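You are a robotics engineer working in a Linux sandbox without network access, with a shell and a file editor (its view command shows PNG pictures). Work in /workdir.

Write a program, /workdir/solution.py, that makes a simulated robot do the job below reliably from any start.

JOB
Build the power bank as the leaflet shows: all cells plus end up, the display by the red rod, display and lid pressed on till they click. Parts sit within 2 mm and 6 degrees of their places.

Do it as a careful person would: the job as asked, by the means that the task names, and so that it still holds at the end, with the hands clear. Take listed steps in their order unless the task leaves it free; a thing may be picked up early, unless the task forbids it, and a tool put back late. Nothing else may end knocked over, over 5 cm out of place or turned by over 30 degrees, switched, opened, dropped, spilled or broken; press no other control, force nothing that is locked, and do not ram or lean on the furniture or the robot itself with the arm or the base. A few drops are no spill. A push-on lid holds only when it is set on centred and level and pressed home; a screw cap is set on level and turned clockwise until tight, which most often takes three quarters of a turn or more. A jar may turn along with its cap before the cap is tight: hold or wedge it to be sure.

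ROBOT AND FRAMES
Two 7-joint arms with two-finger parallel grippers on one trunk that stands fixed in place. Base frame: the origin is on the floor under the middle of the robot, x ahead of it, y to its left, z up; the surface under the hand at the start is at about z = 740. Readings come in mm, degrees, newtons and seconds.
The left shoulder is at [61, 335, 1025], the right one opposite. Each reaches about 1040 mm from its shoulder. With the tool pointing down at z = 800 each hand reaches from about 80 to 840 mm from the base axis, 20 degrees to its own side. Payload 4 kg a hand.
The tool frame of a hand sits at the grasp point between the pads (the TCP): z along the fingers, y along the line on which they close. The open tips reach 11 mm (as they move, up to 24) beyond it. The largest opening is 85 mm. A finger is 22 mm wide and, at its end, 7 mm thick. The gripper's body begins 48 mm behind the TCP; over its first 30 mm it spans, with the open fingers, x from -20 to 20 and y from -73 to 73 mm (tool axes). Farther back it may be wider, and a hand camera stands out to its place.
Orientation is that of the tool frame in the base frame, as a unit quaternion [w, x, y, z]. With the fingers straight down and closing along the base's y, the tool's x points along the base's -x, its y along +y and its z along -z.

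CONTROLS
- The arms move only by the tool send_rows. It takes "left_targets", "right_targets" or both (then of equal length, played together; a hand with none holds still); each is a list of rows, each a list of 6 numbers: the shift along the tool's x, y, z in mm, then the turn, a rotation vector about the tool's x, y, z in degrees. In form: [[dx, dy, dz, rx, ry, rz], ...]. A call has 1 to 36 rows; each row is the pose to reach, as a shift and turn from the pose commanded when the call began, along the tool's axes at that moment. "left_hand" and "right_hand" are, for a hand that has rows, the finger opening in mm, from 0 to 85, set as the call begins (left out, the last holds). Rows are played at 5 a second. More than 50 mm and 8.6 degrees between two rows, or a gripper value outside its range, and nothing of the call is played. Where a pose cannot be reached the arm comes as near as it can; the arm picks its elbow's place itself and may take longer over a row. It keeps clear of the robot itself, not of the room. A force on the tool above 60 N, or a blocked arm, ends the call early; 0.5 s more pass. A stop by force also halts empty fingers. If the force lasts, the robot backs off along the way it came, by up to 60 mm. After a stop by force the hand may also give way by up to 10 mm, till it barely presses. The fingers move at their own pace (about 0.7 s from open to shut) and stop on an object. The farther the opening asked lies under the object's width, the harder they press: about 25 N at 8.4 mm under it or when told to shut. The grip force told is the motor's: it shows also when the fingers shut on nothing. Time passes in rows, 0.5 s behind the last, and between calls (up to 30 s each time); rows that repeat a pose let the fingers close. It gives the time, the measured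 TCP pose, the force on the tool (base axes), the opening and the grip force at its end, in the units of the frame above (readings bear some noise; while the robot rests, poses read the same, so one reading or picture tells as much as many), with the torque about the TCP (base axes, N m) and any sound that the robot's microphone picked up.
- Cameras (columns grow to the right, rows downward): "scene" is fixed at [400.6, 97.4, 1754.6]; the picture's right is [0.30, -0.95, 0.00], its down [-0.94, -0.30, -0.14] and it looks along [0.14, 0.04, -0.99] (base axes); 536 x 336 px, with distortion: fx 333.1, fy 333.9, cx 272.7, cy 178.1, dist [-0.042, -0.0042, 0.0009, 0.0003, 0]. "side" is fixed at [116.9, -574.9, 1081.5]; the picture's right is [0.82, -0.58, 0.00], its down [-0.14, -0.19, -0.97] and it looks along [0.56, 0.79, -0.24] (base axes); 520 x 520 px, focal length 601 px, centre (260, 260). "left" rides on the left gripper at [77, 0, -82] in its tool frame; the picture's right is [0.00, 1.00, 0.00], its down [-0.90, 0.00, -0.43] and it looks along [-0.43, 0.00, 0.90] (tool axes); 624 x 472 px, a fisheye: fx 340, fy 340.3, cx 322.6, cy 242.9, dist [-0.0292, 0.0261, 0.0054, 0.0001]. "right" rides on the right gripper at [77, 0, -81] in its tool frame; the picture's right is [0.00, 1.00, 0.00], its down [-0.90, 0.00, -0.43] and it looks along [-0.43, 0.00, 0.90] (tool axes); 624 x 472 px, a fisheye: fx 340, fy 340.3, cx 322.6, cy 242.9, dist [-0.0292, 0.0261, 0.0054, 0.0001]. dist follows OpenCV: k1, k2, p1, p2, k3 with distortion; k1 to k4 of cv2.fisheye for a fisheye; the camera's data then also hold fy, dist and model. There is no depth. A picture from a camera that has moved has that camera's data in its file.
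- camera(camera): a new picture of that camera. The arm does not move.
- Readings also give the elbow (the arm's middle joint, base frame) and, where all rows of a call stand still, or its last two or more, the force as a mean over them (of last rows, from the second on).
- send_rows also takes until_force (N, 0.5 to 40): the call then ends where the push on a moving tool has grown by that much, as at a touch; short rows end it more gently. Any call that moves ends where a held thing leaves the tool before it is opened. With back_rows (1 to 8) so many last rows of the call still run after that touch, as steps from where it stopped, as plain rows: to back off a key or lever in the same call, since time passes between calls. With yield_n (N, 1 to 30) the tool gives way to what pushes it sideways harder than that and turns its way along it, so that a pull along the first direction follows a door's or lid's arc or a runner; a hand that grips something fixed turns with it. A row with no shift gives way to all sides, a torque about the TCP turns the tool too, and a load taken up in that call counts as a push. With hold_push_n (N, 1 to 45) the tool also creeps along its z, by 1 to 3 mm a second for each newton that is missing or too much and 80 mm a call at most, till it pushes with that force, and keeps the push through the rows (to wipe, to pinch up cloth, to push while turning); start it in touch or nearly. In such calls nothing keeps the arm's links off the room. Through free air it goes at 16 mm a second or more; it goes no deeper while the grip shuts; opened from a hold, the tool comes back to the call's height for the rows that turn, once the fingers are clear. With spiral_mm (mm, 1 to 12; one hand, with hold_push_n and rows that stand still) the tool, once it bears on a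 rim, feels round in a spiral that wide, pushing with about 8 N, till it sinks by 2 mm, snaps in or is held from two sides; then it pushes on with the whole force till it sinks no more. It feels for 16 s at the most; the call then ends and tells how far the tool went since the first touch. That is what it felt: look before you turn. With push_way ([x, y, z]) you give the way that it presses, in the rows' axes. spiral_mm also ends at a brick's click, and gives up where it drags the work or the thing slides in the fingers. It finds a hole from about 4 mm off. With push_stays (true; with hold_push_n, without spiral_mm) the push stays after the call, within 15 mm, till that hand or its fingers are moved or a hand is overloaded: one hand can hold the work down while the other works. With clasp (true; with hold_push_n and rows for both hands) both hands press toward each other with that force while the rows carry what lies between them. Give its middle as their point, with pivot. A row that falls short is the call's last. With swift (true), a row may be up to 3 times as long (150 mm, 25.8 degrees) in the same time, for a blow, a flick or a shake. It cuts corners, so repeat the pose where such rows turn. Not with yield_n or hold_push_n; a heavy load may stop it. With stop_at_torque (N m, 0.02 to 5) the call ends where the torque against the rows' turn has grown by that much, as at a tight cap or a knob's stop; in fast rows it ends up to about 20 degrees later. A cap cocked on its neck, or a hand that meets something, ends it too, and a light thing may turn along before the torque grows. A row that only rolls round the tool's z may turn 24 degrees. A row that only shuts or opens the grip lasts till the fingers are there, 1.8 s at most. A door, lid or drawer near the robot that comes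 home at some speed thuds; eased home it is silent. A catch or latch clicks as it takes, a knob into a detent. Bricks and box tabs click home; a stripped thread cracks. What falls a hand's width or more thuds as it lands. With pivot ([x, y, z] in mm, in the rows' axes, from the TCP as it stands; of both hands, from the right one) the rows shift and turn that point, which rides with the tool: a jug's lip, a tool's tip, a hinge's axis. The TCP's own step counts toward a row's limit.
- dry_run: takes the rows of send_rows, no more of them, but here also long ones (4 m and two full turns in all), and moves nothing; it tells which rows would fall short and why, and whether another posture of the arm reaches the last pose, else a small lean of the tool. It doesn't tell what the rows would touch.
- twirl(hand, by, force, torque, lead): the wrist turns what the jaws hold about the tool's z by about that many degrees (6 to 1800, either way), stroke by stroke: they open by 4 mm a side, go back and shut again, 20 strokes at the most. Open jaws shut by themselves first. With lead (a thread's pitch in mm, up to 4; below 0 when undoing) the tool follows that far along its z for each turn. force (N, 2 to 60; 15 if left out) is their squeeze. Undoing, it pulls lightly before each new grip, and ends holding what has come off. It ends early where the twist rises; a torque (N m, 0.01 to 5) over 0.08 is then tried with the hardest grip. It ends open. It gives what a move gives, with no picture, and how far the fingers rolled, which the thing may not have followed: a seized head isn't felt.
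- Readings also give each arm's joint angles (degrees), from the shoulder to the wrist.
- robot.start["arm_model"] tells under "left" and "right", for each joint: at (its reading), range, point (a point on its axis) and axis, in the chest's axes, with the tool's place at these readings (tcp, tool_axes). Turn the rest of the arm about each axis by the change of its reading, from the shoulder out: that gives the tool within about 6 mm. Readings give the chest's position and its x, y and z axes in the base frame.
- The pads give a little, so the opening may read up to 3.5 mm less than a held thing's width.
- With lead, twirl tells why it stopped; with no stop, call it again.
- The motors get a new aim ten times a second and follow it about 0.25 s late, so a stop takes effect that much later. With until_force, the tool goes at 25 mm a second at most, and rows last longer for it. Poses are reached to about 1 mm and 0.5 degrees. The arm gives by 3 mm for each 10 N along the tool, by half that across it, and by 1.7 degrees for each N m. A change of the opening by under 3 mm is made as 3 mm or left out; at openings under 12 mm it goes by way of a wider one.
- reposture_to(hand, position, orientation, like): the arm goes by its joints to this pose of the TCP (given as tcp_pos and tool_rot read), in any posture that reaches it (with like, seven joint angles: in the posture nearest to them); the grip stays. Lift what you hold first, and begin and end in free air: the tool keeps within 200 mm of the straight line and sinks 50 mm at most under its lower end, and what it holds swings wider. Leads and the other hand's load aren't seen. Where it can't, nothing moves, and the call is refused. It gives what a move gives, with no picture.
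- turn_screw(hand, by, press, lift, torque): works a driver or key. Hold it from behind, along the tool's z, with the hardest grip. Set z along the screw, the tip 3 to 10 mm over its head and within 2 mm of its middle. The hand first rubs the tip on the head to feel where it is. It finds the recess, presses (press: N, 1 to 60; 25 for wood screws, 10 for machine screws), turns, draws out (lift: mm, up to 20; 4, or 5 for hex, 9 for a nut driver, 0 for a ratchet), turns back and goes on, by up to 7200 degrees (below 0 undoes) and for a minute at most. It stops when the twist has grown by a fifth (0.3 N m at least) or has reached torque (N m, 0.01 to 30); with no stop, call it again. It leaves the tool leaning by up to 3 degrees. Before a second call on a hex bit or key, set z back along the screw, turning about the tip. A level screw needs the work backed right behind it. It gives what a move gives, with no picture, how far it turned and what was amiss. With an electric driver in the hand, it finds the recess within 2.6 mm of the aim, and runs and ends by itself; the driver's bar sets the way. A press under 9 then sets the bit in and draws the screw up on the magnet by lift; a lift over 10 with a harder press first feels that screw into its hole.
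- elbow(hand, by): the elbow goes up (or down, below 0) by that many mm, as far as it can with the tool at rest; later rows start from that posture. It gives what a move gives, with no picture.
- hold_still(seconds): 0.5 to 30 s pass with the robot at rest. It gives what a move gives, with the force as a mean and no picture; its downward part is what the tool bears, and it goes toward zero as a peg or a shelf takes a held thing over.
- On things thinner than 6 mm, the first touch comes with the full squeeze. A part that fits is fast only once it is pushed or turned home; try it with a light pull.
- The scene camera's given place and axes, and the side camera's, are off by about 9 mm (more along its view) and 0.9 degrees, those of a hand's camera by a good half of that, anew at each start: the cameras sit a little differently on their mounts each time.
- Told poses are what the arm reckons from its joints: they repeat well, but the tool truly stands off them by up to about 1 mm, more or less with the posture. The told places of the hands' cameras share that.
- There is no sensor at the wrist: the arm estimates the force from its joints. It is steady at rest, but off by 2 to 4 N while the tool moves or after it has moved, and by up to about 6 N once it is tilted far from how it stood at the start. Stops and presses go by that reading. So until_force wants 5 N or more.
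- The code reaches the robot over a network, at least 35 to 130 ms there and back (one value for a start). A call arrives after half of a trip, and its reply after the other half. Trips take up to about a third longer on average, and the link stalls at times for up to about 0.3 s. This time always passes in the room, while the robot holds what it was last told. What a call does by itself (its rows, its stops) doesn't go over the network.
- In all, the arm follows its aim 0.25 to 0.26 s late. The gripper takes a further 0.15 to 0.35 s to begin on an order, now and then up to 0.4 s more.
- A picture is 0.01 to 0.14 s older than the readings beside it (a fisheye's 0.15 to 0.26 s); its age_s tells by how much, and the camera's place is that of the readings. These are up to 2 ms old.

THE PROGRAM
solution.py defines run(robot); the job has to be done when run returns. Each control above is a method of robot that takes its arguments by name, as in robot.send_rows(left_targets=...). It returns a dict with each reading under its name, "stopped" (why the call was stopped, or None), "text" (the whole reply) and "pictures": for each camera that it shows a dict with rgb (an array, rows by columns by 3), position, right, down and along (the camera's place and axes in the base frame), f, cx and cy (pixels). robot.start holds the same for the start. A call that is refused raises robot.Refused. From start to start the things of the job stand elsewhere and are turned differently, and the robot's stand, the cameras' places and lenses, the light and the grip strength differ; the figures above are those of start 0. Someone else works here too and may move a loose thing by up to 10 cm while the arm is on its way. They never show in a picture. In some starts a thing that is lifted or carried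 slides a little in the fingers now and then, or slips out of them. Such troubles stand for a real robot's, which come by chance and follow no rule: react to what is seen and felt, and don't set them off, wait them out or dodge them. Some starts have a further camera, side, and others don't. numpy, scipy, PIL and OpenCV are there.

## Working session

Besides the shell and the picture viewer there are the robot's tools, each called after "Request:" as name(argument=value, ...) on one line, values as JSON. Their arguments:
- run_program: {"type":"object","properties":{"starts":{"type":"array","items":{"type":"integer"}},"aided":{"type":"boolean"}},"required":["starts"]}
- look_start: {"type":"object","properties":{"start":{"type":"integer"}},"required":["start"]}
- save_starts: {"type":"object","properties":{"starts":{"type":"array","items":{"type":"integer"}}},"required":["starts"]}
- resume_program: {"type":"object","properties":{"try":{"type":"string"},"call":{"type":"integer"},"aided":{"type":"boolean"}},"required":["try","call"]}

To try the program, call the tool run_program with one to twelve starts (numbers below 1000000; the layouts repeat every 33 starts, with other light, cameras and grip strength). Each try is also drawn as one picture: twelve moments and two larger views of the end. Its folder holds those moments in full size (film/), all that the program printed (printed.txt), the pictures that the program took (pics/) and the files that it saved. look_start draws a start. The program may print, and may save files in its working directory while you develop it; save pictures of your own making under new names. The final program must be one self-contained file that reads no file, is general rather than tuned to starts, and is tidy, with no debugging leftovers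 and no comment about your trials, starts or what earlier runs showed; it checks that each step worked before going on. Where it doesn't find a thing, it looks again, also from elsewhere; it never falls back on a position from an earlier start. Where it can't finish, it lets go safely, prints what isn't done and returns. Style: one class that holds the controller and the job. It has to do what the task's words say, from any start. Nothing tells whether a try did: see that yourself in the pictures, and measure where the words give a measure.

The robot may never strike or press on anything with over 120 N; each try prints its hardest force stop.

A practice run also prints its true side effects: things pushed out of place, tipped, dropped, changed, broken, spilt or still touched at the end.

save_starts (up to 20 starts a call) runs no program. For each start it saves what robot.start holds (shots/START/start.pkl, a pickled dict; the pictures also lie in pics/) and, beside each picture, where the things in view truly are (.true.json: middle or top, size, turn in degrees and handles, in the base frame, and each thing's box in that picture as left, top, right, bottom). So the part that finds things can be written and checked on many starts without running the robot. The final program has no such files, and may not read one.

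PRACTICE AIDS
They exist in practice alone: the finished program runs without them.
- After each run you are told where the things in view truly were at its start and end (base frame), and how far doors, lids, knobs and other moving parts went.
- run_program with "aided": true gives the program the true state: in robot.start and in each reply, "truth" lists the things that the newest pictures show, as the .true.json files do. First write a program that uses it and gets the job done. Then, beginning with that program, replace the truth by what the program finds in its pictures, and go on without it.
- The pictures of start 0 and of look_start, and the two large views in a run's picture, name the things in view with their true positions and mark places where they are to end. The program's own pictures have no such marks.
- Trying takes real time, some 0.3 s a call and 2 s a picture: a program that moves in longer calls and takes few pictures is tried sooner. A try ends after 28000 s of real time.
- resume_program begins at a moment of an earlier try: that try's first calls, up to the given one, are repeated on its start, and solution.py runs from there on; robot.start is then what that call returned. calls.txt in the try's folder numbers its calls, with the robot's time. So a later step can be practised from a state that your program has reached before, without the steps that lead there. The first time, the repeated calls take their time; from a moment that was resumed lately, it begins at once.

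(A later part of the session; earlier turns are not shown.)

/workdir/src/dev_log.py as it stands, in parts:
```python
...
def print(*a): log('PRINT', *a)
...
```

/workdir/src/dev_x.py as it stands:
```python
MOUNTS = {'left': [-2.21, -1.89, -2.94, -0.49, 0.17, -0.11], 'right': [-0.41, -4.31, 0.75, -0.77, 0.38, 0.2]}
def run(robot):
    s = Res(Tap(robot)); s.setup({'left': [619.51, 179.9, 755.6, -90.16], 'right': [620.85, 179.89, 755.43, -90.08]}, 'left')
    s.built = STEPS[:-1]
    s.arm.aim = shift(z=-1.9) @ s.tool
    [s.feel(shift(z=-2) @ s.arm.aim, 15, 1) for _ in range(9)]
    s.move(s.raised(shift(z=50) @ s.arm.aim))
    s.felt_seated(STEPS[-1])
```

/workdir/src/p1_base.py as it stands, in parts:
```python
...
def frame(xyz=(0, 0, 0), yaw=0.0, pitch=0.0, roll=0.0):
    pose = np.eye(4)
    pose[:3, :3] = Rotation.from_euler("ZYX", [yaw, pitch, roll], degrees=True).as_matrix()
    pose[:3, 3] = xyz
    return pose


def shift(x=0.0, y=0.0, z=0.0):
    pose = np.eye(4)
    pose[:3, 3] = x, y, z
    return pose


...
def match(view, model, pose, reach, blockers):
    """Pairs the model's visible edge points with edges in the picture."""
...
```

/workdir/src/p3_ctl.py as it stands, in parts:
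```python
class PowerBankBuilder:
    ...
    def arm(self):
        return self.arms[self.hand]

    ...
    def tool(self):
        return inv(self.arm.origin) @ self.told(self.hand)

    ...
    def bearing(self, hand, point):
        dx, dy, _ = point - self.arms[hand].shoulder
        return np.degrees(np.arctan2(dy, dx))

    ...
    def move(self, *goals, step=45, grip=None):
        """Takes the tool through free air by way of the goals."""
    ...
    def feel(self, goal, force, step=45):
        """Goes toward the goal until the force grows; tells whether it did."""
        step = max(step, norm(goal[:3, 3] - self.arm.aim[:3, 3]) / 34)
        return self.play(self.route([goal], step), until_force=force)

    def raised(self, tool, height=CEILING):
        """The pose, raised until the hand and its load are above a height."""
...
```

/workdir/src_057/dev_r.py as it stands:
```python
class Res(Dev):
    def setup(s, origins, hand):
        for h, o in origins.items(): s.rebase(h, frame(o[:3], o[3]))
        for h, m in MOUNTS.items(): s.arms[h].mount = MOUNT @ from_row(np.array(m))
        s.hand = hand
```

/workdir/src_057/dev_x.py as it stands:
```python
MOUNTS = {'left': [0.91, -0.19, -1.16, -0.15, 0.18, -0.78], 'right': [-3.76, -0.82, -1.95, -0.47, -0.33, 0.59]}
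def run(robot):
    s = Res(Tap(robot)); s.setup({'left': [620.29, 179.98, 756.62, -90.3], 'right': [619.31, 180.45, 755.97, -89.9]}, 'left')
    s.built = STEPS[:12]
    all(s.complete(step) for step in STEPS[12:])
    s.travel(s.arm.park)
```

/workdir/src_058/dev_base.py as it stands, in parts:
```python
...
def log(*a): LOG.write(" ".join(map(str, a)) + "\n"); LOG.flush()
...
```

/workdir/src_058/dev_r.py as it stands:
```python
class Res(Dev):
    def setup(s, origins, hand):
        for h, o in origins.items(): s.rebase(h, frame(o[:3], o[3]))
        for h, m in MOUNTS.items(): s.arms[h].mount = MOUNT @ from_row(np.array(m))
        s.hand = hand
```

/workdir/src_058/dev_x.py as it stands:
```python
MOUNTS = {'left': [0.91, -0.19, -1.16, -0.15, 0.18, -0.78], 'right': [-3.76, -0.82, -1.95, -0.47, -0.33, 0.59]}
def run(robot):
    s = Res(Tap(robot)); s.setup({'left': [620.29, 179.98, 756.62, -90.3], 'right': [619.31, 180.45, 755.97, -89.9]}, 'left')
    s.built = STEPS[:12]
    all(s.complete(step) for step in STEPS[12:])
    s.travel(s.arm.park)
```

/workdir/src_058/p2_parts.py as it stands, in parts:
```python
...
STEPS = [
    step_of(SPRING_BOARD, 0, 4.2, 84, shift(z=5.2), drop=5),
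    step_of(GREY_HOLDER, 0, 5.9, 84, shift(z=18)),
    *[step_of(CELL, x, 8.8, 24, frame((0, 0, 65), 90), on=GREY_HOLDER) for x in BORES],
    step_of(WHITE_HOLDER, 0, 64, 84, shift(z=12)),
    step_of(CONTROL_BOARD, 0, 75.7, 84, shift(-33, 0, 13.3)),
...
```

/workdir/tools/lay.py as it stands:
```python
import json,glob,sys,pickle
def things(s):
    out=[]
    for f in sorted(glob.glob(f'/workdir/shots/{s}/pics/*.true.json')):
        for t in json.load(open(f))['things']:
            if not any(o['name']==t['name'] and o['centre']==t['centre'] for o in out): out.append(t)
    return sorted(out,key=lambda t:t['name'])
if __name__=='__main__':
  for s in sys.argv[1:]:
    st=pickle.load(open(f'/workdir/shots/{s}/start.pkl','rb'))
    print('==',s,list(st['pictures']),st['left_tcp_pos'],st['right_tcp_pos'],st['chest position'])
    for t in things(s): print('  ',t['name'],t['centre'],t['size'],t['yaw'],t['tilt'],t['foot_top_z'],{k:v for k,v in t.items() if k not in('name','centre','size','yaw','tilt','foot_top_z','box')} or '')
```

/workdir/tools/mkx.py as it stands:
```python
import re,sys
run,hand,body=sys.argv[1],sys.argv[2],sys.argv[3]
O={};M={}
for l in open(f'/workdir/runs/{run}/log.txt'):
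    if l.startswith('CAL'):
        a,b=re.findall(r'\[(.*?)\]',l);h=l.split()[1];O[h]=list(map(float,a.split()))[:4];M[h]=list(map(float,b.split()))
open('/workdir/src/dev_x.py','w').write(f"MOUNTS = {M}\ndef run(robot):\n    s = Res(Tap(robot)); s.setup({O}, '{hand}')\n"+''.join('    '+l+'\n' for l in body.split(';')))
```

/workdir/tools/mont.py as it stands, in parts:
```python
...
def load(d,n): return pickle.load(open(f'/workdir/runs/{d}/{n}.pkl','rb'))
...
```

View /workdir/runs/059_start526/film.png

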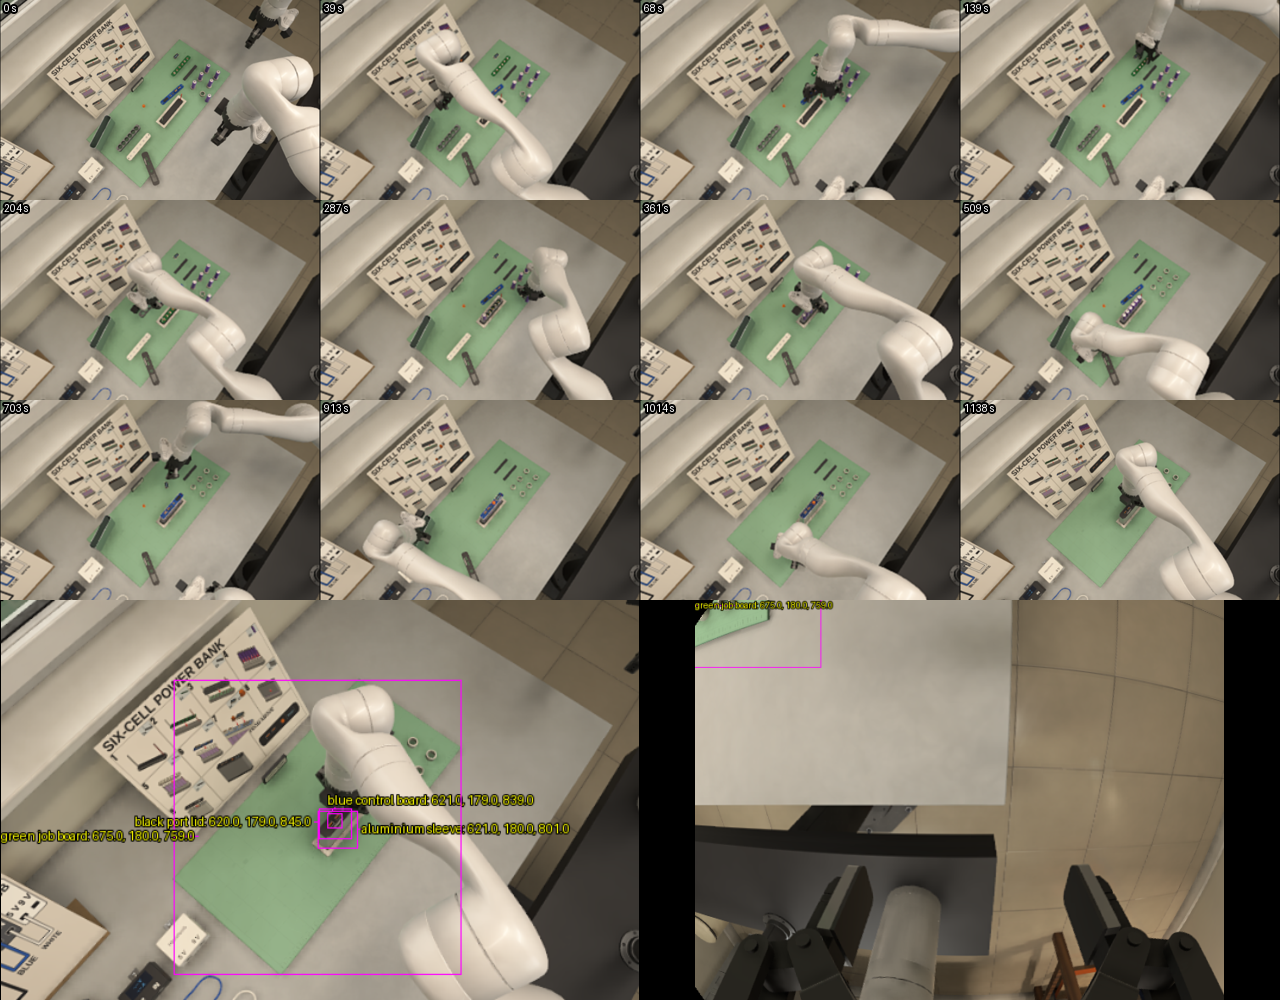

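```bash
cd /workdir; python3 tools/mkx.py 058_start526 left "s.built = STEPS[:-1];s.arm.aim = shift(z=-1.9) @ s.tool;s.move(s.raised(shift(z=50) @ s.arm.aim));T = lambda: [log(t) for t in s.robot.truth if t['name'] in ('black port lid', 'aluminium sleeve', 'charge display', 'orange button', 'blue control board', 'black end cap')];s.view_from((0,0,90), 180, 0, 80);T();s.view_from((0,0,90), 90, -40, 80);s.view_from((0,0,90), 270, -40, 80);s.view_from((0,0,90), 180, -40, 80);log(s.reading['text'])"; bash tools/mk.sh dev_r.py dev_x.py
```

```text
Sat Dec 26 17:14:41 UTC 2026
```

Request:
resume_program(try="058_start526", call=620, aided=true)

```text
start 526: the program ran to its end; ended at 1142 s after 15 calls; force stops 0; side effects: none; picture: runs/060_start526/film.png
truly, at the start (base frame, mm): green spring board middle [730.0, -35.0, 755.0], turned -90.0 degrees; tall grey cell holder middle [690.0, 395.0, 755.0], turned -90.0 degrees; purple cell middle [525.0, 32.0, 778.0], turned 103.0 degrees; purple cell middle [560.0, -35.0, 778.0], turned -90.0 degrees; purple cell middle [560.0, -90.0, 778.0], turned -90.0 degrees; purple cell middle [615.0, 20.0, 778.0], turned -90.0 degrees; purple cell middle [615.0, -35.0, 778.0], turned -90.0 degrees; purple cell middle [615.0, -90.0, 778.0], turned -90.0 degrees; white cell holder middle [630.0, 395.0, 752.0], turned -90.0 degrees; blue control board middle [671.0, 109.0, 753.0], turned 82.0 degrees; orange button middle [737.0, 239.0, 751.0], turned 108.0 degrees; aluminium sleeve middle [779.0, 452.0, 790.0], turned 106.0 degrees; charge display middle [783.0, -65.0, 750.0], turned -90.0 degrees; black port lid middle [533.0, 433.0, 750.0], turned 152.0 degrees; black end cap middle [620.0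, 180.0, 795.0], turned -90.0 degrees; green job board middle [675.0, 180.0, 759.0], turned -90.0 degrees
truly, at the end (base frame, mm): blue control board middle [621.0, 180.0, 839.0], turned -90.0 degrees; orange button middle [621.0, 167.0, 844.0], turned -12.0 degrees; aluminium sleeve middle [621.0, 180.0, 801.0], turned -90.0 degrees; charge display middle [621.0, 138.0, 842.0], turned -90.0 degrees; black port lid middle [620.0, 179.0, 845.0], turned -90.0 degrees; black end cap middle [620.0, 180.0, 795.0], turned -90.0 degrees; green job board middle [675.0, 180.0, 759.0], turned -90.0 degrees; power bank leaflet middle [963.0, 214.0, 873.0], turned -90.0 degrees
```

```bash
cd /workdir; cat runs/060_start526/log.txt | cut -c1-400; cd tools; cat > v60.py <<'E'
from lib import *
import pickle
from PIL import Image
ims=[pickle.load(open(f'/workdir/runs/060_start526/v{n:02d}.pkl','rb'))['image'] for n in range(4)]
im=np.vstack([np.hstack(ims[:2]),np.hstack(ims[2:])])
Image.fromarray(im.astype(np.uint8)).save('/workdir/view/a.png')
E
python3 v60.py
```

```text
  view 0 t 1118
{'name': 'blue control board', 'centre': [621.0, 180.0, 839.0], 'size': [140.0, 22.0, 13.0], 'yaw': -90.0, 'tilt': 0, 'foot_top_z': [833.0, 846.0]}
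{'name': 'orange button', 'centre': [621.0, 167.0, 844.0], 'size': [15.0, 15.0, 11.0], 'yaw': -12.0, 'tilt': 0, 'foot_top_z': [838.0, 849.0]}
{'name': 'aluminium sleeve', 'centre': [621.0, 180.0, 801.0], 'size': [146.0, 29.0, 88.0], 'yaw': -90.0, 'tilt': 0, 'foot_top_z': [757.0, 845.0]}
{'name': 'charge display', 'centre': [621.0, 138.0, 842.0], 'size': [30.0, 16.0, 8.0], 'yaw': -90.0, 'tilt': 0, 'foot_top_z': [838.0, 846.0]}
{'name': 'black port lid', 'centre': [620.0, 179.0, 845.0], 'size': [146.0, 29.0, 9.0], 'yaw': -90.0, 'tilt': 0, 'foot_top_z': [840.0, 849.0]}
{'name': 'black end cap', 'centre': [620.0, 180.0, 795.0], 'size': [146.0, 29.0, 92.0], 'yaw': -90.0, 'tilt': 0, 'foot_top_z': [749.0, 841.0]}
  view 1 t 1123
  view 2 t 1133
  view 3 t 1141
clock: 1141.3
left_tcp_pos: [544.1, 201.2, 891.4]
left_tool_rot: [0.046, 0.931, -0.127, 0.338]
left_wrist_force: [-0.7, -0.7, 2.9]
left_mean force: [-0.75, -0.74, 2.89]
left_torque: [0.17, 0.15, -0.01]
left_opening: 85.2
left_grip_force: 0.1
left_joint angles: [28.7, 23.5, 18.5, 131.5, 29.7, -16.3, -30.4]
left_elbow: [211.9, 253.0, 1410.0]
right_tcp_pos: [331.0, -419.3, 999.5]
right_tool_rot: [0.0, 1.0, 0.002, 0.001]
right_wrist_force: [1.6, 0.3, -0.4]
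right_mean force: [1.62, 0.28, -0.34]
right_torque: [0.24, 0.21, 0.18]
right_opening: 85.2
right_grip_force: 0.0
right_joint angles: [-32.2, 0.6, -13.7, 115.1, 0.1, 64.2, 18.7]
right_elbow: [59.9, -335.9, 1446.1]
chest position: [0.1, 0.1, 1024.9]
chest axes: [[1.0, 0.0, 0.0], [0.0, 1.0, 0.0], [0.0, 0.0, 1.0]]
```

View /workdir/view/a.png

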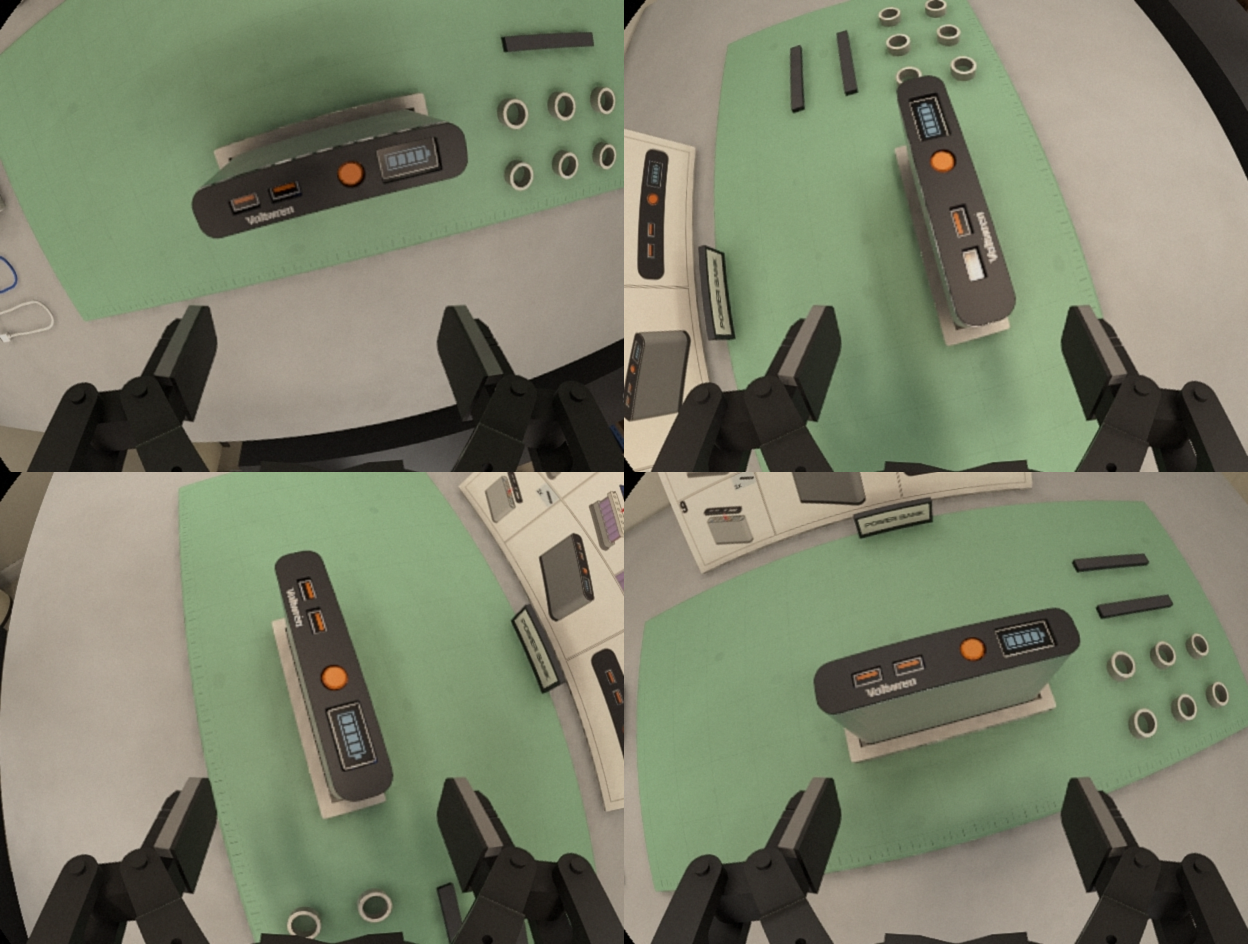

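```bash
cd /workdir; python3 tools/mkx.py 058_start526 left "s.built = STEPS[:-1];s.arm.aim = shift(z=-1.9) @ s.tool;s.move(s.raised(shift(z=50) @ s.arm.aim));T = lambda: [log(t) for t in s.robot.truth if t['name'] in ('black port lid', 'aluminium sleeve', 'black end cap')];g = pointing((0.5,0,89), 0) @ shift(z=-tip_length(29));s.move(s.raised(g), grip=45);s.feel(g, 9);s.move(grip=27);s.move(grip=0);[s.feel(shift(z=1.5) @ s.arm.aim, 15, 1) for _ in range(6)];s.look();T();s.move(grip=45);s.move(s.raised(shift(z=50) @ s.arm.aim));s.look();T()"; bash tools/mk.sh dev_r.py dev_x.py
```

```text
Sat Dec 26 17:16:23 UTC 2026
```

Request:
resume_program(try="058_start526", call=620, aided=true)

```text
start 526: the program ran to its end; ended at 1135 s after 17 calls; force stops 0; side effects: pb foot tipped; picture: runs/061_start526/film.png
truly, at the start (base frame, mm): green spring board middle [730.0, -35.0, 755.0], turned -90.0 degrees; tall grey cell holder middle [690.0, 395.0, 755.0], turned -90.0 degrees; purple cell middle [525.0, 32.0, 778.0], turned 103.0 degrees; purple cell middle [560.0, -35.0, 778.0], turned -90.0 degrees; purple cell middle [560.0, -90.0, 778.0], turned -90.0 degrees; purple cell middle [615.0, 20.0, 778.0], turned -90.0 degrees; purple cell middle [615.0, -35.0, 778.0], turned -90.0 degrees; purple cell middle [615.0, -90.0, 778.0], turned -90.0 degrees; white cell holder middle [630.0, 395.0, 752.0], turned -90.0 degrees; blue control board middle [671.0, 109.0, 753.0], turned 82.0 degrees; orange button middle [737.0, 239.0, 751.0], turned 108.0 degrees; aluminium sleeve middle [779.0, 452.0, 790.0], turned 106.0 degrees; charge display middle [783.0, -65.0, 750.0], turned -90.0 degrees; black port lid middle [533.0, 433.0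, 750.0], turned 152.0 degrees; black end cap middle [620.0, 180.0, 795.0], turned -90.0 degrees; green job board middle [675.0, 180.0, 759.0], turned -90.0 degrees
truly, at the end (base frame, mm): aluminium sleeve middle [565.0, 180.0, 767.0], turned -90.0 degrees; charge display middle [518.0, 138.0, 760.0], turned -90.0 degrees; black port lid middle [522.0, 179.0, 761.0], turned -90.0 degrees; black end cap middle [571.0, 180.0, 768.0], turned -90.0 degrees; green job board middle [675.0, 180.0, 759.0], turned -90.0 degrees; power bank leaflet middle [963.0, 214.0, 873.0], turned -90.0 degrees
```

```bash
cd /workdir; cat runs/061_start526/log.txt | cut -c1-250
```

```text
  mv l call 3 t 1120 [  0.4   -0.21 112.2  180.  ] e [ 0.1  -0.21  0.62] 9   F [-1.1, -0.4, 1.7] o 44.9  load None
  mv l call 4 t 1121 [  0.2   -0.01 112.3  180.  ] e [ 0.3  -0.01  0.52]    F [-0.9, -0.5, 2.6] o 28.7  load None
  mv l call 5 t 1123 [  0.2   -0.01 112.3  180.  ] e [ 0.3  -0.01  0.52]    F [-0.8, -0.6, 2.3] o 28.7  load None
  mv l call 6 t 1124 [  0.2   -0.21 112.4  180.  ] e [ 0.3  -0.21  1.92] 15   F [-0.6, -0.7, -1.8] o 28.7  load None
  mv l call 7 t 1125 [ -0.2   -0.61 113.6  180.  ] e [ 0.7  -0.61  2.22] 15   F [-0.8, -0.4, -1.7] o 28.7  load None
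  mv l call 8 t 1126 [  0.2   -0.31 115.   180.  ] e [ 0.3  -0.31  2.32] 15   F [-1.6, -0.8, -4.8] o 28.7  load None
  mv l call 9 t 1127 [  0.2   -0.01 116.8  180.  ] e [ 0.3  -0.01  2.02] 15   F [-0.8, -0.7, -3.3] o 28.7  load None
  mv l call 10 t 1128 [  0.2    0.09 118.8  180.  ] e [0.3  0.09 1.52] 15   F [-0.2, -0.6, -2.4] o 28.7  load None
  mv l call 11 t 1129 [ -0.     0.09 119.7  180.  ] e [0.5  0.09 2.12] 15   F [-0.1, 0.6, -5.1] o 28.7  load None
  view 0 t 1130
{'name': 'aluminium sleeve', 'centre': [621.0, 180.0, 808.0], 'size': [146.0, 29.0, 88.0], 'yaw': -90.0, 'tilt': 0, 'foot_top_z': [764.0, 852.0]}
{'name': 'black port lid', 'centre': [620.0, 179.0, 852.0], 'size': [146.0, 29.0, 9.0], 'yaw': -90.0, 'tilt': 0, 'foot_top_z': [848.0, 857.0]}
{'name': 'black end cap', 'centre': [620.0, 180.0, 802.0], 'size': [146.0, 29.0, 92.0], 'yaw': -90.0, 'tilt': 0, 'foot_top_z': [756.0, 848.0]}
  mv l call 14 t 1132 [ -0.     0.09 119.6  180.  ] e [0.5  0.09 2.22]    F [-0.3, 0.6, 0.3] o 45.2 thud load None
  view 1 t 1134
{'name': 'aluminium sleeve', 'centre': [565.0, 180.0, 767.0], 'size': [146.0, 29.0, 88.0], 'yaw': -90.0, 'tilt': 98, 'foot_top_z': [746.0, 787.0]}
{'name': 'black port lid', 'centre': [522.0, 179.0, 761.0], 'size': [146.0, 29.0, 9.0], 'yaw': -90.0, 'tilt': 98, 'foot_top_z': [746.0, 776.0]}
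{'name': 'black end cap', 'centre': [571.0, 180.0, 768.0], 'size': [146.0, 29.0, 92.0], 'yaw': -90.0, 'tilt': 98, 'foot_top_z': [747.0, 788.0]}
```

```bash
cd /workdir/tools; cat > lidstat.py <<'E'
import glob,re,numpy as np
rows=[]
for f in sorted(glob.glob('/workdir/runs/0[45]*_start*/log.txt')):
    L=open(f).read().splitlines()
    i=[k for k,l in enumerate(L) if l.startswith('  LOWER lid') and l.rstrip().endswith('True')]
    if not i: continue
    seq=[];out=[]
    for l in L[i[-1]:]:
        m=re.match(r'  mv (\w) call (\d+) t \d+ \[(.*?)\] e \[(.*?)\] (\d*) *(STOP)?.*F \[(.*?)\] o ([\d.]+) (\w*)',l)
        if m and float(m[8])<1:
            p=list(map(float,m[3].split()));F=list(map(float,m[7].split(',')))
            seq.append((m[5],p,F,m[9]))
        if 'FELT' in l:
            t=[s for s in seq if s[0]=='8']
            if t:
                t=t[0]; k=seq.index(t); sn=[j for j,s in enumerate(seq) if s[3]=='snap']
                pr=[s for s in seq[k:] if s[0]]
                out.append('z0 %.1f xy %.1f %.1f '%(t[1][2],t[1][0],t[1][1])+(('snap F %.0f (prev %.0f) dz %.1f'%(seq[sn[0]][2][2],seq[sn[0]-1][2][2],pr[-1][1][2]-t[1][2])) if sn else 'NONE F %.0f dz %.1f'%(pr[-1][2][2],pr[-1][1][2]-t[1][2]))+' drift %.1f %.1f'%(pr[-1][1][0]-t[1][0],pr[-1][1][1]-t[1][1])+' '+('L' if 'mv l' in L[i[-1]+1] else 'R'))
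            seq=[]
    print(f.split('/')[3],' | '.join(out))
E
python3 lidstat.py | cut -c1-220
```

```text
040_start400 
040_start418 
040_start420 
040_start422 
040_start423 
040_start424 
040_start425 
040_start426 
040_start427 
040_start428 
041_start432 
041_start450 
041_start453 
046_start462 
046_start463 
046_start464 
046_start466 
046_start467 
046_start468 
046_start469 
046_start470 
046_start471 
046_start472 
046_start473 
047_start474 
047_start475 
047_start476 
047_start477 
047_start478 
047_start479 
047_start480 
047_start481 
047_start482 
047_start483 
047_start484 
047_start485 
052_start486 z0 116.5 xy -6.6 0.5 snap F 16 (prev 15) dz -1.1 drift 0.1 -0.1 L
052_start488 z0 116.5 xy -6.9 0.8 snap F 16 (prev 13) dz -1.6 drift 0.4 0.2 L
052_start489 z0 116.7 xy -6.9 -0.1 snap F 19 (prev 18) dz -1.7 drift 0.5 1.0 L
052_start490 z0 116.6 xy -6.6 0.7 snap F 18 (prev 16) dz -1.5 drift 0.1 0.8 L
052_start491 z0 116.5 xy -7.0 0.3 snap F 26 (prev 23) dz -1.4 drift 0.4 1.0 L
052_start492 z0 116.8 xy -6.9 0.8 snap F 18 (prev 15) dz -1.8 drift 0.4 0.1 L
052_start493 z0 116.7 xy -6.8 0.6 snap F 16 (prev 17) dz -1.7 drift 0.1 0.6 L
052_start494 z0 116.7 xy -7.5 0.3 snap F 21 (prev 20) dz -1.7 drift 0.6 1.2 L
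052_start495 z0 116.8 xy -7.0 0.5 snap F 18 (prev 17) dz -1.8 drift -0.5 0.6 L
052_start496 z0 116.7 xy -7.0 1.0 snap F 17 (prev 14) dz -1.8 drift 0.5 0.5 L
052_start497 z0 116.3 xy -7.1 0.5 snap F 17 (prev 15) dz -1.2 drift 0.2 0.6 L
054_start498 z0 116.5 xy -7.5 0.4 snap F 18 (prev 17) dz -1.6 drift 0.2 0.9 L
054_start499 z0 116.5 xy -6.8 0.5 snap F 16 (prev 15) dz -1.5 drift 0.0 0.8 L
054_start501 z0 116.7 xy -6.5 0.4 snap F 15 (prev 14) dz -1.7 drift 0.3 -0.1 L
054_start502 z0 116.9 xy -6.9 1.2 snap F 16 (prev 16) dz -1.7 drift 0.1 -0.1 L
054_start504 z0 116.8 xy -6.8 1.1 snap F 20 (prev 15) dz -1.7 drift 0.2 0.2 L
054_start505 z0 116.4 xy -7.0 0.7 snap F 18 (prev 16) dz -1.5 drift -0.3 0.5 L
054_start506 z0 116.3 xy -6.7 0.9 snap F 16 (prev 15) dz -1.5 drift 0.3 0.2 L
054_start507 z0 116.6 xy -7.0 0.5 snap F 18 (prev 16) dz -1.7 drift 0.1 0.6 L
054_start508 z0 116.7 xy -6.7 0.6 NONE F 26 dz -1.0 drift 0.3 1.3 L | z0 116.4 xy -7.4 0.5 NONE F 25 dz -0.7 drift -0.1 0.4 L | z0 116.5 xy -6.8 0.2 snap F 18 (prev 16) dz -1.6 drift -0.2 1.7 L
054_start509 z0 116.4 xy -7.1 1.0 snap F 18 (prev 15) dz -1.4 drift 0.4 -0.2 L
056_start500 z0 116.8 xy -7.4 0.3 snap F 23 (prev 22) dz -1.8 drift 0.6 0.3 L
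057_start503 z0 116.6 xy -6.5 1.0 snap F 17 (prev 16) dz -1.4 drift 0.1 0.0 L
057_start510 z0 116.8 xy -6.9 0.6 snap F 16 (prev 15) dz -1.7 drift 0.0 0.2 L
057_start511 z0 116.5 xy -6.8 0.7 snap F 20 (prev 17) dz -1.8 drift 0.6 0.9 L
057_start512 z0 116.4 xy -6.9 0.8 snap F 21 (prev 17) dz -1.5 drift 0.9 0.2 L
057_start513 z0 116.3 xy -6.8 1.0 snap F 21 (prev 19) dz -1.4 drift -0.1 0.1 L
057_start514 z0 116.7 xy -6.7 0.5 snap F 20 (prev 19) dz -1.7 drift 0.4 0.5 L
057_start515 z0 116.6 xy -6.9 0.6 snap F 19 (prev 17) dz -1.7 drift 0.1 0.2 L
057_start516 z0 116.4 xy -6.5 0.8 snap F 19 (prev 16) dz -1.5 drift 0.0 0.0 L
057_start517 z0 116.6 xy -7.2 0.4 snap F 17 (prev 16) dz -1.6 drift 0.3 0.3 L
057_start518 z0 116.6 xy -7.0 0.4 snap F 18 (prev 16) dz -1.5 drift 0.3 0.3 L
057_start519 z0 116.5 xy -6.3 0.5 snap F 19 (prev 18) dz -1.8 drift -0.2 0.9 L
057_start520 z0 117.0 xy -7.7 0.3 snap F 18 (prev 16) dz -1.7 drift -0.1 -0.2 R
058_start521 z0 116.3 xy -6.4 0.4 snap F 20 (prev 19) dz -1.4 drift 0.0 0.7 L
058_start522 z0 116.1 xy -6.4 0.8 snap F 19 (prev 16) dz -1.4 drift -0.4 -0.1 L
058_start523 z0 116.7 xy -7.0 0.9 snap F 0 (prev 27) dz -0.9 drift 0.6 0.9 L
058_start524 z0 116.5 xy -6.6 0.9 snap F 18 (prev 16) dz -1.1 drift -0.4 0.3 L
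058_start526 z0 116.7 xy -6.7 0.6 snap F 2 (prev 2) dz -0.1 drift 0.0 0.0 L
058_start527 z0 116.8 xy -7.1 0.6 snap F 19 (prev 17) dz -1.5 drift 0.2 0.4 L
058_start528 z0 116.5 xy -6.9 0.8 snap F 18 (prev 16) dz -1.6 drift 0.3 0.3 L
058_start529 z0 116.4 xy -7.0 0.2 snap F 19 (prev 17) dz -1.3 drift 0.2 0.6 L
058_start530 z0 116.4 xy -7.3 0.4 snap F 17 (prev 15) dz -1.4 drift 0.0 0.3 L
058_start531 z0 116.8 xy -7.3 0.4 snap F 17 (prev 15) dz -1.8 drift 0.6 0.3 L
```

```bash
cd /workdir; cat > /tmp/px.py <<'E'
import sys,subprocess
run,slant,extra=sys.argv[1],sys.argv[2],(sys.argv[3] if len(sys.argv)>3 else '')
body=("s.built = STEPS[:-1];u = frame(yaw=s.bearing(s.hand, s.tool[:3, 3]))[:2, 0];s.feel(shift(z=-2) @ s.arm.aim, 15, 1)"
 ";for k in range(14):;    c = s.clicked;    s.feel(shift(*-%s * u, -2) @ s.arm.aim, 15, 1);    if c or s.reading[s.hand + '_wrist_force'][2] > 24: break"%slant
 +extra+";s.move(s.raised(shift(z=50) @ s.arm.aim))")
subprocess.run(['python3','tools/mkx.py',run,'left',body]);subprocess.run(['bash','tools/mk.sh','dev_r.py','dev_x.py'])
E
python3 /tmp/px.py 058_start523 0.35; cat src/dev_x.py
```

```text
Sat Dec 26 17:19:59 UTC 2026
MOUNTS = {'left': [1.95, 0.81, -0.6, 0.51, -0.16, 0.18], 'right': [0.6, 0.5, 2.83, 0.16, 0.27, 0.3]}
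def run(robot):
    s = Res(Tap(robot)); s.setup({'left': [619.72, 180.47, 756.37, -90.09], 'right': [619.28, 180.17, 756.36, -90.04]}, 'left')
    s.built = STEPS[:-1]
    u = frame(yaw=s.bearing(s.hand, s.tool[:3, 3]))[:2, 0]
    s.feel(shift(z=-2) @ s.arm.aim, 15, 1)
    for k in range(14):
        c = s.clicked
        s.feel(shift(*-0.35 * u, -2) @ s.arm.aim, 15, 1)
        if c or s.reading[s.hand + '_wrist_force'][2] > 24: break
    s.move(s.raised(shift(z=50) @ s.arm.aim))
```

Request:
resume_program(try="058_start523", call=585)

```text
start 523: the program ran to its end; ended at 1094 s after 11 calls; force stops 0; side effects: none; picture: runs/062_start523/film.png
truly, at the start (base frame, mm): green spring board middle [730.0, -35.0, 755.0], turned -90.0 degrees; tall grey cell holder middle [746.0, 312.0, 755.0], turned 31.0 degrees; purple cell middle [520.0, -2.0, 778.0], turned -173.0 degrees; purple cell middle [560.0, -35.0, 778.0], turned -90.0 degrees; purple cell middle [560.0, -90.0, 778.0], turned -90.0 degrees; purple cell middle [615.0, 20.0, 778.0], turned -90.0 degrees; purple cell middle [615.0, -35.0, 778.0], turned -90.0 degrees; purple cell middle [615.0, -90.0, 778.0], turned -90.0 degrees; white cell holder middle [630.0, 395.0, 752.0], turned -90.0 degrees; blue control board middle [684.0, -150.0, 753.0], turned 169.0 degrees; orange button middle [782.0, -143.0, 751.0], turned 134.0 degrees; aluminium sleeve middle [685.0, 497.0, 790.0], turned 1.0 degrees; charge display middle [790.0, -105.0, 750.0], turned 11.0 degrees; black port lid middle [529.0, 425.0, 750.0], turned 108.0 degrees; black end cap middle [620.0, 180.0, 795.0], turned -90.0 degrees; green job board middle [675.0, 180.0, 759.0], turned -90.0 degrees
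truly, at the end (base frame, mm): green spring board middle [620.0, 180.0, 763.0], turned -90.0 degrees; tall grey cell holder middle [620.0, 180.0, 771.0], turned 90.0 degrees; purple cell middle [620.0, 149.0, 798.0], turned -23.0 degrees; purple cell middle [620.0, 232.0, 798.0], turned 60.0 degrees; purple cell middle [620.0, 190.0, 798.0], turned -15.0 degrees; purple cell middle [621.0, 211.0, 798.0], turned 60.0 degrees; purple cell middle [620.0, 128.0, 798.0], turned 60.0 degrees; purple cell middle [620.0, 170.0, 798.0], turned 58.0 degrees; white cell holder middle [620.0, 180.0, 827.0], turned 90.0 degrees; blue control board middle [620.0, 180.0, 839.0], turned -90.0 degrees; orange button middle [621.0, 168.0, 844.0], turned 143.0 degrees; aluminium sleeve middle [621.0, 180.0, 801.0], turned 90.0 degrees; charge display middle [620.0, 138.0, 842.0], turned -90.0 degrees; black port lid middle [620.0, 180.0, 843.0], turned -90.0 degrees; black end cap middle [620.0, 180.0, 795.0], turned -90.0 degrees; green job board middle [675.0, 180.0, 759.0], turned -90.0 degrees
```

```bash
cd /workdir; cat runs/062_start523/log.txt | cut -c1-200; cat src/p2c_hold.py src/p4_job.py; cat tools/t532.py
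```

```text
  mv l call 1 t 1081 [ -6.93   0.17 118.13   0.25] e [-0.   0.2  0.5] 15   F [0.6, -0.6, 0.5] o 0.0  load None
  mv l call 2 t 1083 [ -6.93   0.17 116.83   0.25] e [ 0.09 -0.14 -0.2 ] 15   F [-0.4, -0.8, 1.4] o 0.0  load None
  mv l call 3 t 1084 [ -6.93  -0.03 116.63   0.25] e [ 0.19 -0.28 -2.  ] 15   F [0.0, -0.8, 4.0] o 0.0  load None
  mv l call 4 t 1085 [ -7.03   0.07 116.53   0.25] e [ 0.19 -0.72 -3.9 ] 15   F [-0.5, -0.5, 7.1] o 0.0  load None
  mv l call 5 t 1086 [ -6.93   0.37 116.43   0.25] e [ 0.39 -1.36 -5.8 ] 15   F [-1.2, -0.2, 9.9] o 0.0  load None
  mv l call 6 t 1088 [ -6.83   0.17 116.13   0.25] e [ 0.58 -1.5  -7.5 ] 15   F [-0.7, -0.9, 13.1] o 0.0  load None
  mv l call 7 t 1089 [ -6.73   0.57 116.03   0.25] e [ 0.78 -2.24 -9.39] 15   F [-1.6, -0.4, 15.9] o 0.0  load None
  mv l call 8 t 1090 [ -6.63   0.17 115.83   0.41] e [  0.98  -2.18 -11.19] 15   F [-1.0, -0.3, 16.9] o 0.0  load None
  mv l call 9 t 1091 [ -6.73   0.37 115.13   0.41] e [  0.97  -2.72 -12.49] 15   F [-2.2, -1.2, 20.7] o 0.0 snap load None
  mv l call 10 t 1092 [ -6.73   0.47 115.03   0.41] e [  1.07  -3.16 -14.39] 15   F [-2.4, -0.8, 22.3] o 0.0  load None


# ---------------------------------------------------------------- ways to hold a part

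PAD = np.array(list(itertools.product(np.arange(-11, 11.1, 0.5), [0], np.arange(-30, 0.1, 0.5))))


@functools.cache
def holds(name, final):
    """The ways to hold the kind of part of that name by its outside, best first; if final, only those that can fit it.

    tool is the tool's pose on the part while it is carried, approach its pose as the fingers shut
    and lead the pose from which it comes; twin turns the part into a pose that looks the same.
    """
    kind, ways = KINDS[name], []
    for number, grip in enumerate(kind.grips):
        rolls = (0,) if final else (0, -4, 4, -8, 8, -14, 14)
        for offset, tilt in itertools.product(grip.offsets, range(-135, 136, 15)):
            if abs(tilt) not in grip.tilts or (final and abs(tilt) > grip.max_tilt):
                continue
            height = grip.tip + 11 * abs(np.sin(np.radians(tilt)))
            pad = apply(pointing((offset, 0, height), 0, tilt), PAD)
            lowest = pad[np.abs(pad[:, 0]) < grip.length + 0.3, 2].min(initial=np.inf)
            fingers = pointing((0, 0, 0), 0, tilt) @ shift(z=-tip_length(grip.width))
            for roll, opening in itertools.product(rolls, (grip.width + 14, grip.width + 8)):
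                rise = max(0, grip.span[0] - grip.tip + (opening / 2 + 7) * abs(np.sin(np.radians(roll))))
                cost = ((tilt / 22) ** 2 + max(tilt, 0) / 10 + abs(offset) / 9 + abs(roll) * 1.2 + number
                        + grip.cost + (opening < grip.width + 10))
                for yaw in range(0, 360, 15 if kind.round else 180) if lowest + rise <= grip.span[1] else ():
                    tips = grip.pose @ frame(yaw=yaw * kind.directed) @ shift(offset, 0, height + rise)
                    approach = tips @ frame(roll=roll) @ fingers
                    ways.append(SimpleNamespace(
                        name=(number, offset, tilt, yaw * kind.directed), cost=cost, width=grip.width,
                        opening=opening, roll=roll, drop=max(0, 0.8 - grip.tip), swings=False,
                        tool=tips @ frame(roll=roll / 2 * (kind.body.high < 30)) @ fingers,
                        approach=approach, lead=approach, twin=frame(yaw=0 if kind.directed else yaw)))
    return sorted(ways, key=lambda way: way.cost)


def wall_holds():
    """The ways to pinch a lying sleeve's upper wall through an open end.

    The hand comes in on a slant, and the sleeve swings into line with the fingers as it is lifted.
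    """
    ways = []
    for slant, offset, yaw, end in itertools.product((40, 45, 50), (0, -25, 25), (0, 180), (0, 180)):
        wall, fingers = shift(offset, 13.85, 80), pointing((0, 0, -5), yaw) @ shift(z=-tip_length(8))
        approach = wall @ frame(roll=-slant) @ fingers
        ways.append(SimpleNamespace(
            name=(slant, offset, yaw), cost=slant / 5 + abs(offset) / 9, width=1.5, opening=22, roll=0, drop=0,
            swings=True, tool=wall @ fingers, approach=approach, lead=shift(z=22) @ approach,
            twin=frame((0, 0, 44), pitch=end) @ shift(z=-44)))
    return ways


def shoves(part, turn):
    """The ways to set the shut fingers behind a part that is to be pushed at a turn to its spot's x."""
    ahead = inv(part.rest.pose) @ frame(yaw=turn)
    for prism, yaw, tilt in itertools.product(part.kind.solids, range(0, 360, 90), (0, -20, 20, -40, 40)):
        corners = corners_of(inv(ahead), box_of(prism))
        top = corners[:, 2].max()
        if top > 5:
            tips = corners[:, 0].min() - 17, corners[:, 1].mean(), np.clip(top - 9, 2.8, 5) + abs(tilt) / 5
            tool = ahead @ pointing(tips, yaw, tilt) @ shift(z=-tip_length(0))
            yield SimpleNamespace(cost=20 + abs(tilt) / 10 + 3 * (yaw % 180 == 0), width=0, opening=0,
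                                  approach=tool, lead=tool, twin=shift())


def release_pose(part, hold):
    """The pose in which to let go of a part, so that it comes to rest as it is placed."""
    return shift(z=hold.drop) @ part.pose if part.rest.upright else part.pose @ hold.twin


def without(parts, part):
    return [other for other in parts if other is not part]


def cheapest(plans):
    return min(filter(None, plans), key=lambda plan: plan.cost, default=None)

    # ------------------------------------------------------------ planning

    def surroundings(self, parts):
        return [body for part in parts + self.built for body in bodies(part)] + FIXTURES

    def obstacles(self, parts):
        return solids(self.surroundings(parts))

    def taking(self, part, hand, hold, things, margin=1):
        """The plan to take a part with a hand in one way, or None if that can't be done."""
        tool, lead = (part.pose @ hold.twin @ pose for pose in (hold.approach, hold.lead))
        if tool[2, 2] > -0.55 or not all(self.reaches(hand, pose) for pose in (tool, shift(z=15) @ lead)):
            return None
        hands = (lead, hand_boxes(hold.opening)), (tool, hand_boxes(hold.width))
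        gap = min(clearance(*boxes, things) for boxes in hands)
        if gap < margin or min(clearance(*boxes, GROUND_SOLIDS) for boxes in hands) < margin - 0.7:
            return None
        cost = hold.cost + max(0, 8 - gap) ** 2 / 6 + (lean(tool) / 20) ** 2 + 0.5 * (hand != self.hand)
        cost += 5 * sum((np.abs(tool - old) < (0.3, 0.3, 0.3, 8)).all() for old in self.tried)
        return SimpleNamespace(part=part, hand=hand, hold=hold, cost=cost, moved=None, push=None)

    def placing(self, kind, hand, hold, pose, lift, things):
        """The pose, or its twin, to which a hand can bring a part that it holds in one way, or None.

        The part must be upright from lift above the pose on.
        """
        boxes = np.concatenate([hand_boxes(hold.width), hand_boxes(hold.width + 9)])
        for goal in (pose,) if kind.directed else (pose, pose @ frame(yaw=180)):
            tool = goal @ hold.tool
            if tool[2, 2] < -0.45 and all(self.reaches(hand, shift(z=z) @ tool) for z in (0, lift)):
                if min(clearance(tool, boxes, packed) for packed in (things, GROUND_SOLIDS)) > 0.2:
                    return goal
        return None

    def plan_direct(self, part, others):
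        """The best plan to take a part from among the others straight to its seat, or None."""
        step = next(step for step in STEPS[len(self.built):] if step.kind is part.kind)
        things, best, goals = self.obstacles(others), None, {}
        release = shift(z=step.drop) @ step.pose
        lift = max(step.entry + 10, 80) - release[2, 3]
        for hold, hand in itertools.product(holds(part.kind.name, True), self.arms):
            if best and hold.cost >= best.cost:
                break
            if (hand, hold.name) not in goals:
                goals[hand, hold.name] = self.placing(part.kind, hand, hold, release, lift, things)
            plan = goals[hand, hold.name] is not None and self.taking(part, hand, hold, things)
            if plan and (best is None or plan.cost < best.cost):
                best, plan.goal = plan, shift(z=-step.drop) @ goals[hand, hold.name]
        return best

    def free_spots(self, kind, rest, others):
        """Spots at which a part can be set down on the mat, the most open ones first."""
        things, box = self.obstacles(others), box_of(kind.body)
        spots = [frame((x, y, MAT), yaw) for y in (100, -72, 65, 135, 30, -30) for x in (0, -90, 90, -180, -260)
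                 for yaw in range(0, 360 if kind.directed or not rest.upright else 180, 45)]
        gaps = [min(clearance(spot @ rest.pose, box[None], things), 60) for spot in spots]
        return [spot for gap, spot in sorted(zip(gaps, spots), key=lambda pair: -pair[0] // 15)
                if gap > 15 and (ground_under(spot, rest.foot + 10)[1] == MAT).all()]

    def plan_detour(self, part, others, behind=None, lying=False):
        """The best plan to stand a part, or else to lay it, where it can be taken anew; or None.

        If another part is behind it, that one must be free to take afterwards.
        """
        kind, things, plans = part.kind, self.obstacles(others), []
        rest, bystanders = kind.rests[lying], without(others, behind)
        ways = wall_holds() if kind is SLEEVE and not part.rest.upright else holds(kind.name, False)
        takings = (self.taking(part, hand, hold, things) for hold, hand in itertools.product(ways, self.arms))
        takings = sorted(itertools.islice(filter(None, takings), 60), key=lambda plan: plan.cost)
        places = [placed(kind, rest, spot) for spot in self.free_spots(kind, rest, others)] if takings else []

        @functools.cache
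        def onward_cost(number):
            onward = [(self.plan_detour if lying else self.plan_direct)(places[number], bystanders)]
            if behind and onward[0]:
                onward.append(self.plan_for(behind, bystanders + [places[number]]))
            return sum(plan.cost if plan else np.inf for plan in onward)

        for plan, (number, moved) in itertools.product(takings, enumerate(places)):
            goal = self.placing(kind, plan.hand, plan.hold, release_pose(moved, plan.hold), 15, things)
            if goal is not None and onward_cost(number) < np.inf:
                cost = plan.cost + onward_cost(number) + 7
                plans.append(SimpleNamespace(**{**vars(plan), "cost": cost, "goal": goal, "moved": moved}))
            if len(plans) == (3 if lying else 12):
                break
        return cheapest(plans)

    def plan_shove(self, part, others):
        """The best plan to push a part with the shut fingers to where it can be taken, or None."""
        things, with_part = self.obstacles(others), self.obstacles(others + [part])
        core = (box_of(part.kind.body) + [[0.7], [-0.7]])[None]
        limits = [(packed, min(clearance(part.pose, core, packed), 0) - 0.5) for packed in (things, GROUND_SOLIDS)]
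        for length in range(30, 181, 30):
            plans = []
            for turn in range(0, 360, 90):
                way = frame(yaw=heading(part.spot) + turn)[:3, 0] * length
                stages = [shift(*share * way) for share in np.linspace(0, 1, length // 15 + 1)[1:]]
                if any(clearance(stage @ part.pose, core, packed) < limit
                       for stage in stages for packed, limit in limits):
                    continue
                moved = placed(part.kind, part.rest, stages[-1] @ part.spot)
                plan = cheapest(
                    self.taking(part, hand, hold, with_part) for hold in shoves(part, turn) for hand in self.arms
                    if all(self.taking(placed(part.kind, part.rest, stage @ part.spot), hand, hold, things)
                           for stage in stages))
                if plan and self.plan_for(moved, others):
                    plan.moved, plan.push = moved, way * (1 + 8 / length)
                    plans.append(plan)
            if plans:
                return cheapest(plans)
        return None

    def plan_for(self, part, others):
        """The best plan for a part that leaves the others where they are, or None."""
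        plan = self.plan_direct(part, others)
        if not plan or plan.cost > 8:
            plan = cheapest([plan, self.plan_detour(part, others)])
        if not plan and part.kind.round and not part.rest.upright:
            plan = self.plan_detour(part, others, lying=True)
        return plan

    def choose(self, step):
        """The next thing to do for a step: fit its part, move that part or one that is in the way, or push it free."""
        parts = [part for part in self.loose if part.kind is step.kind]
        plans = [self.plan_direct(part, without(self.loose, part)) for part in parts]
        if not any(plan and plan.cost < 8 for plan in plans):
            plans = [self.plan_for(part, without(self.loose, part)) for part in parts]
        if not any(plan and plan.cost < 14 for plan in plans):
            for part, other in itertools.product(parts, self.loose):
                if other is not part and norm(other.pose[:2, 3] - part.pose[:2, 3]) < 170:
                    freed = self.plan_for(part, without(without(self.loose, part), other))
                    if freed and all(freed.cost + 7 < plan.cost for plan in plans if plan):
                        plans.append(self.plan_detour(other, without(self.loose, other), part))
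        return cheapest(plans) or cheapest(self.plan_shove(part, without(self.loose, part)) for part in parts)

from pl import *
from PIL import Image
B=world(532%33);B.built=STEPS[:11];B.loose=[p for p in B.loose if p.kind in (SLEEVE,LID)]
pose=frame((-7.04,38.77,-3.19),100.99,84.01,169.39);rest=BUTTON.rests[1]
p=placed(BUTTON,rest,pose@inv(rest.pose));print(show(p.spot),pose[:3,2],apply(pose,(0,0,5.25)))
things=B.obstacles(B.loose)
print('takings',[(h.name,h.roll,hand) for h in holds('button',False) for hand in B.arms if B.taking(p,hand,h,things)][:20])
with_part=B.obstacles(B.loose+[p])
for turn in range(0,360,90):
    print(turn,[(round(h.cost),hand) for h in shoves(p,turn) for hand in B.arms if B.taking(p,hand,h,with_part)], len(list(shoves(p,turn))))
core = (box_of(BUTTON.body) + [[0.7], [-0.7]])[None]
print(clearance(p.pose,core,things),clearance(p.pose,core,GROUND_SOLIDS))
ns=[int(l.split()[1]) for l in open('/workdir/runs/058_start532/log.txt').read().split('button slipped')[1].split('STOCK')[0].splitlines() if l.startswith('  view')]
V=nearest_views([lv('058_start532',n) for n in ns],pose[:3,3],3)
Image.fromarray(np.hstack([crop(v,pose[:3,3],50) for v in V])).save('/workdir/view/a.png')
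```

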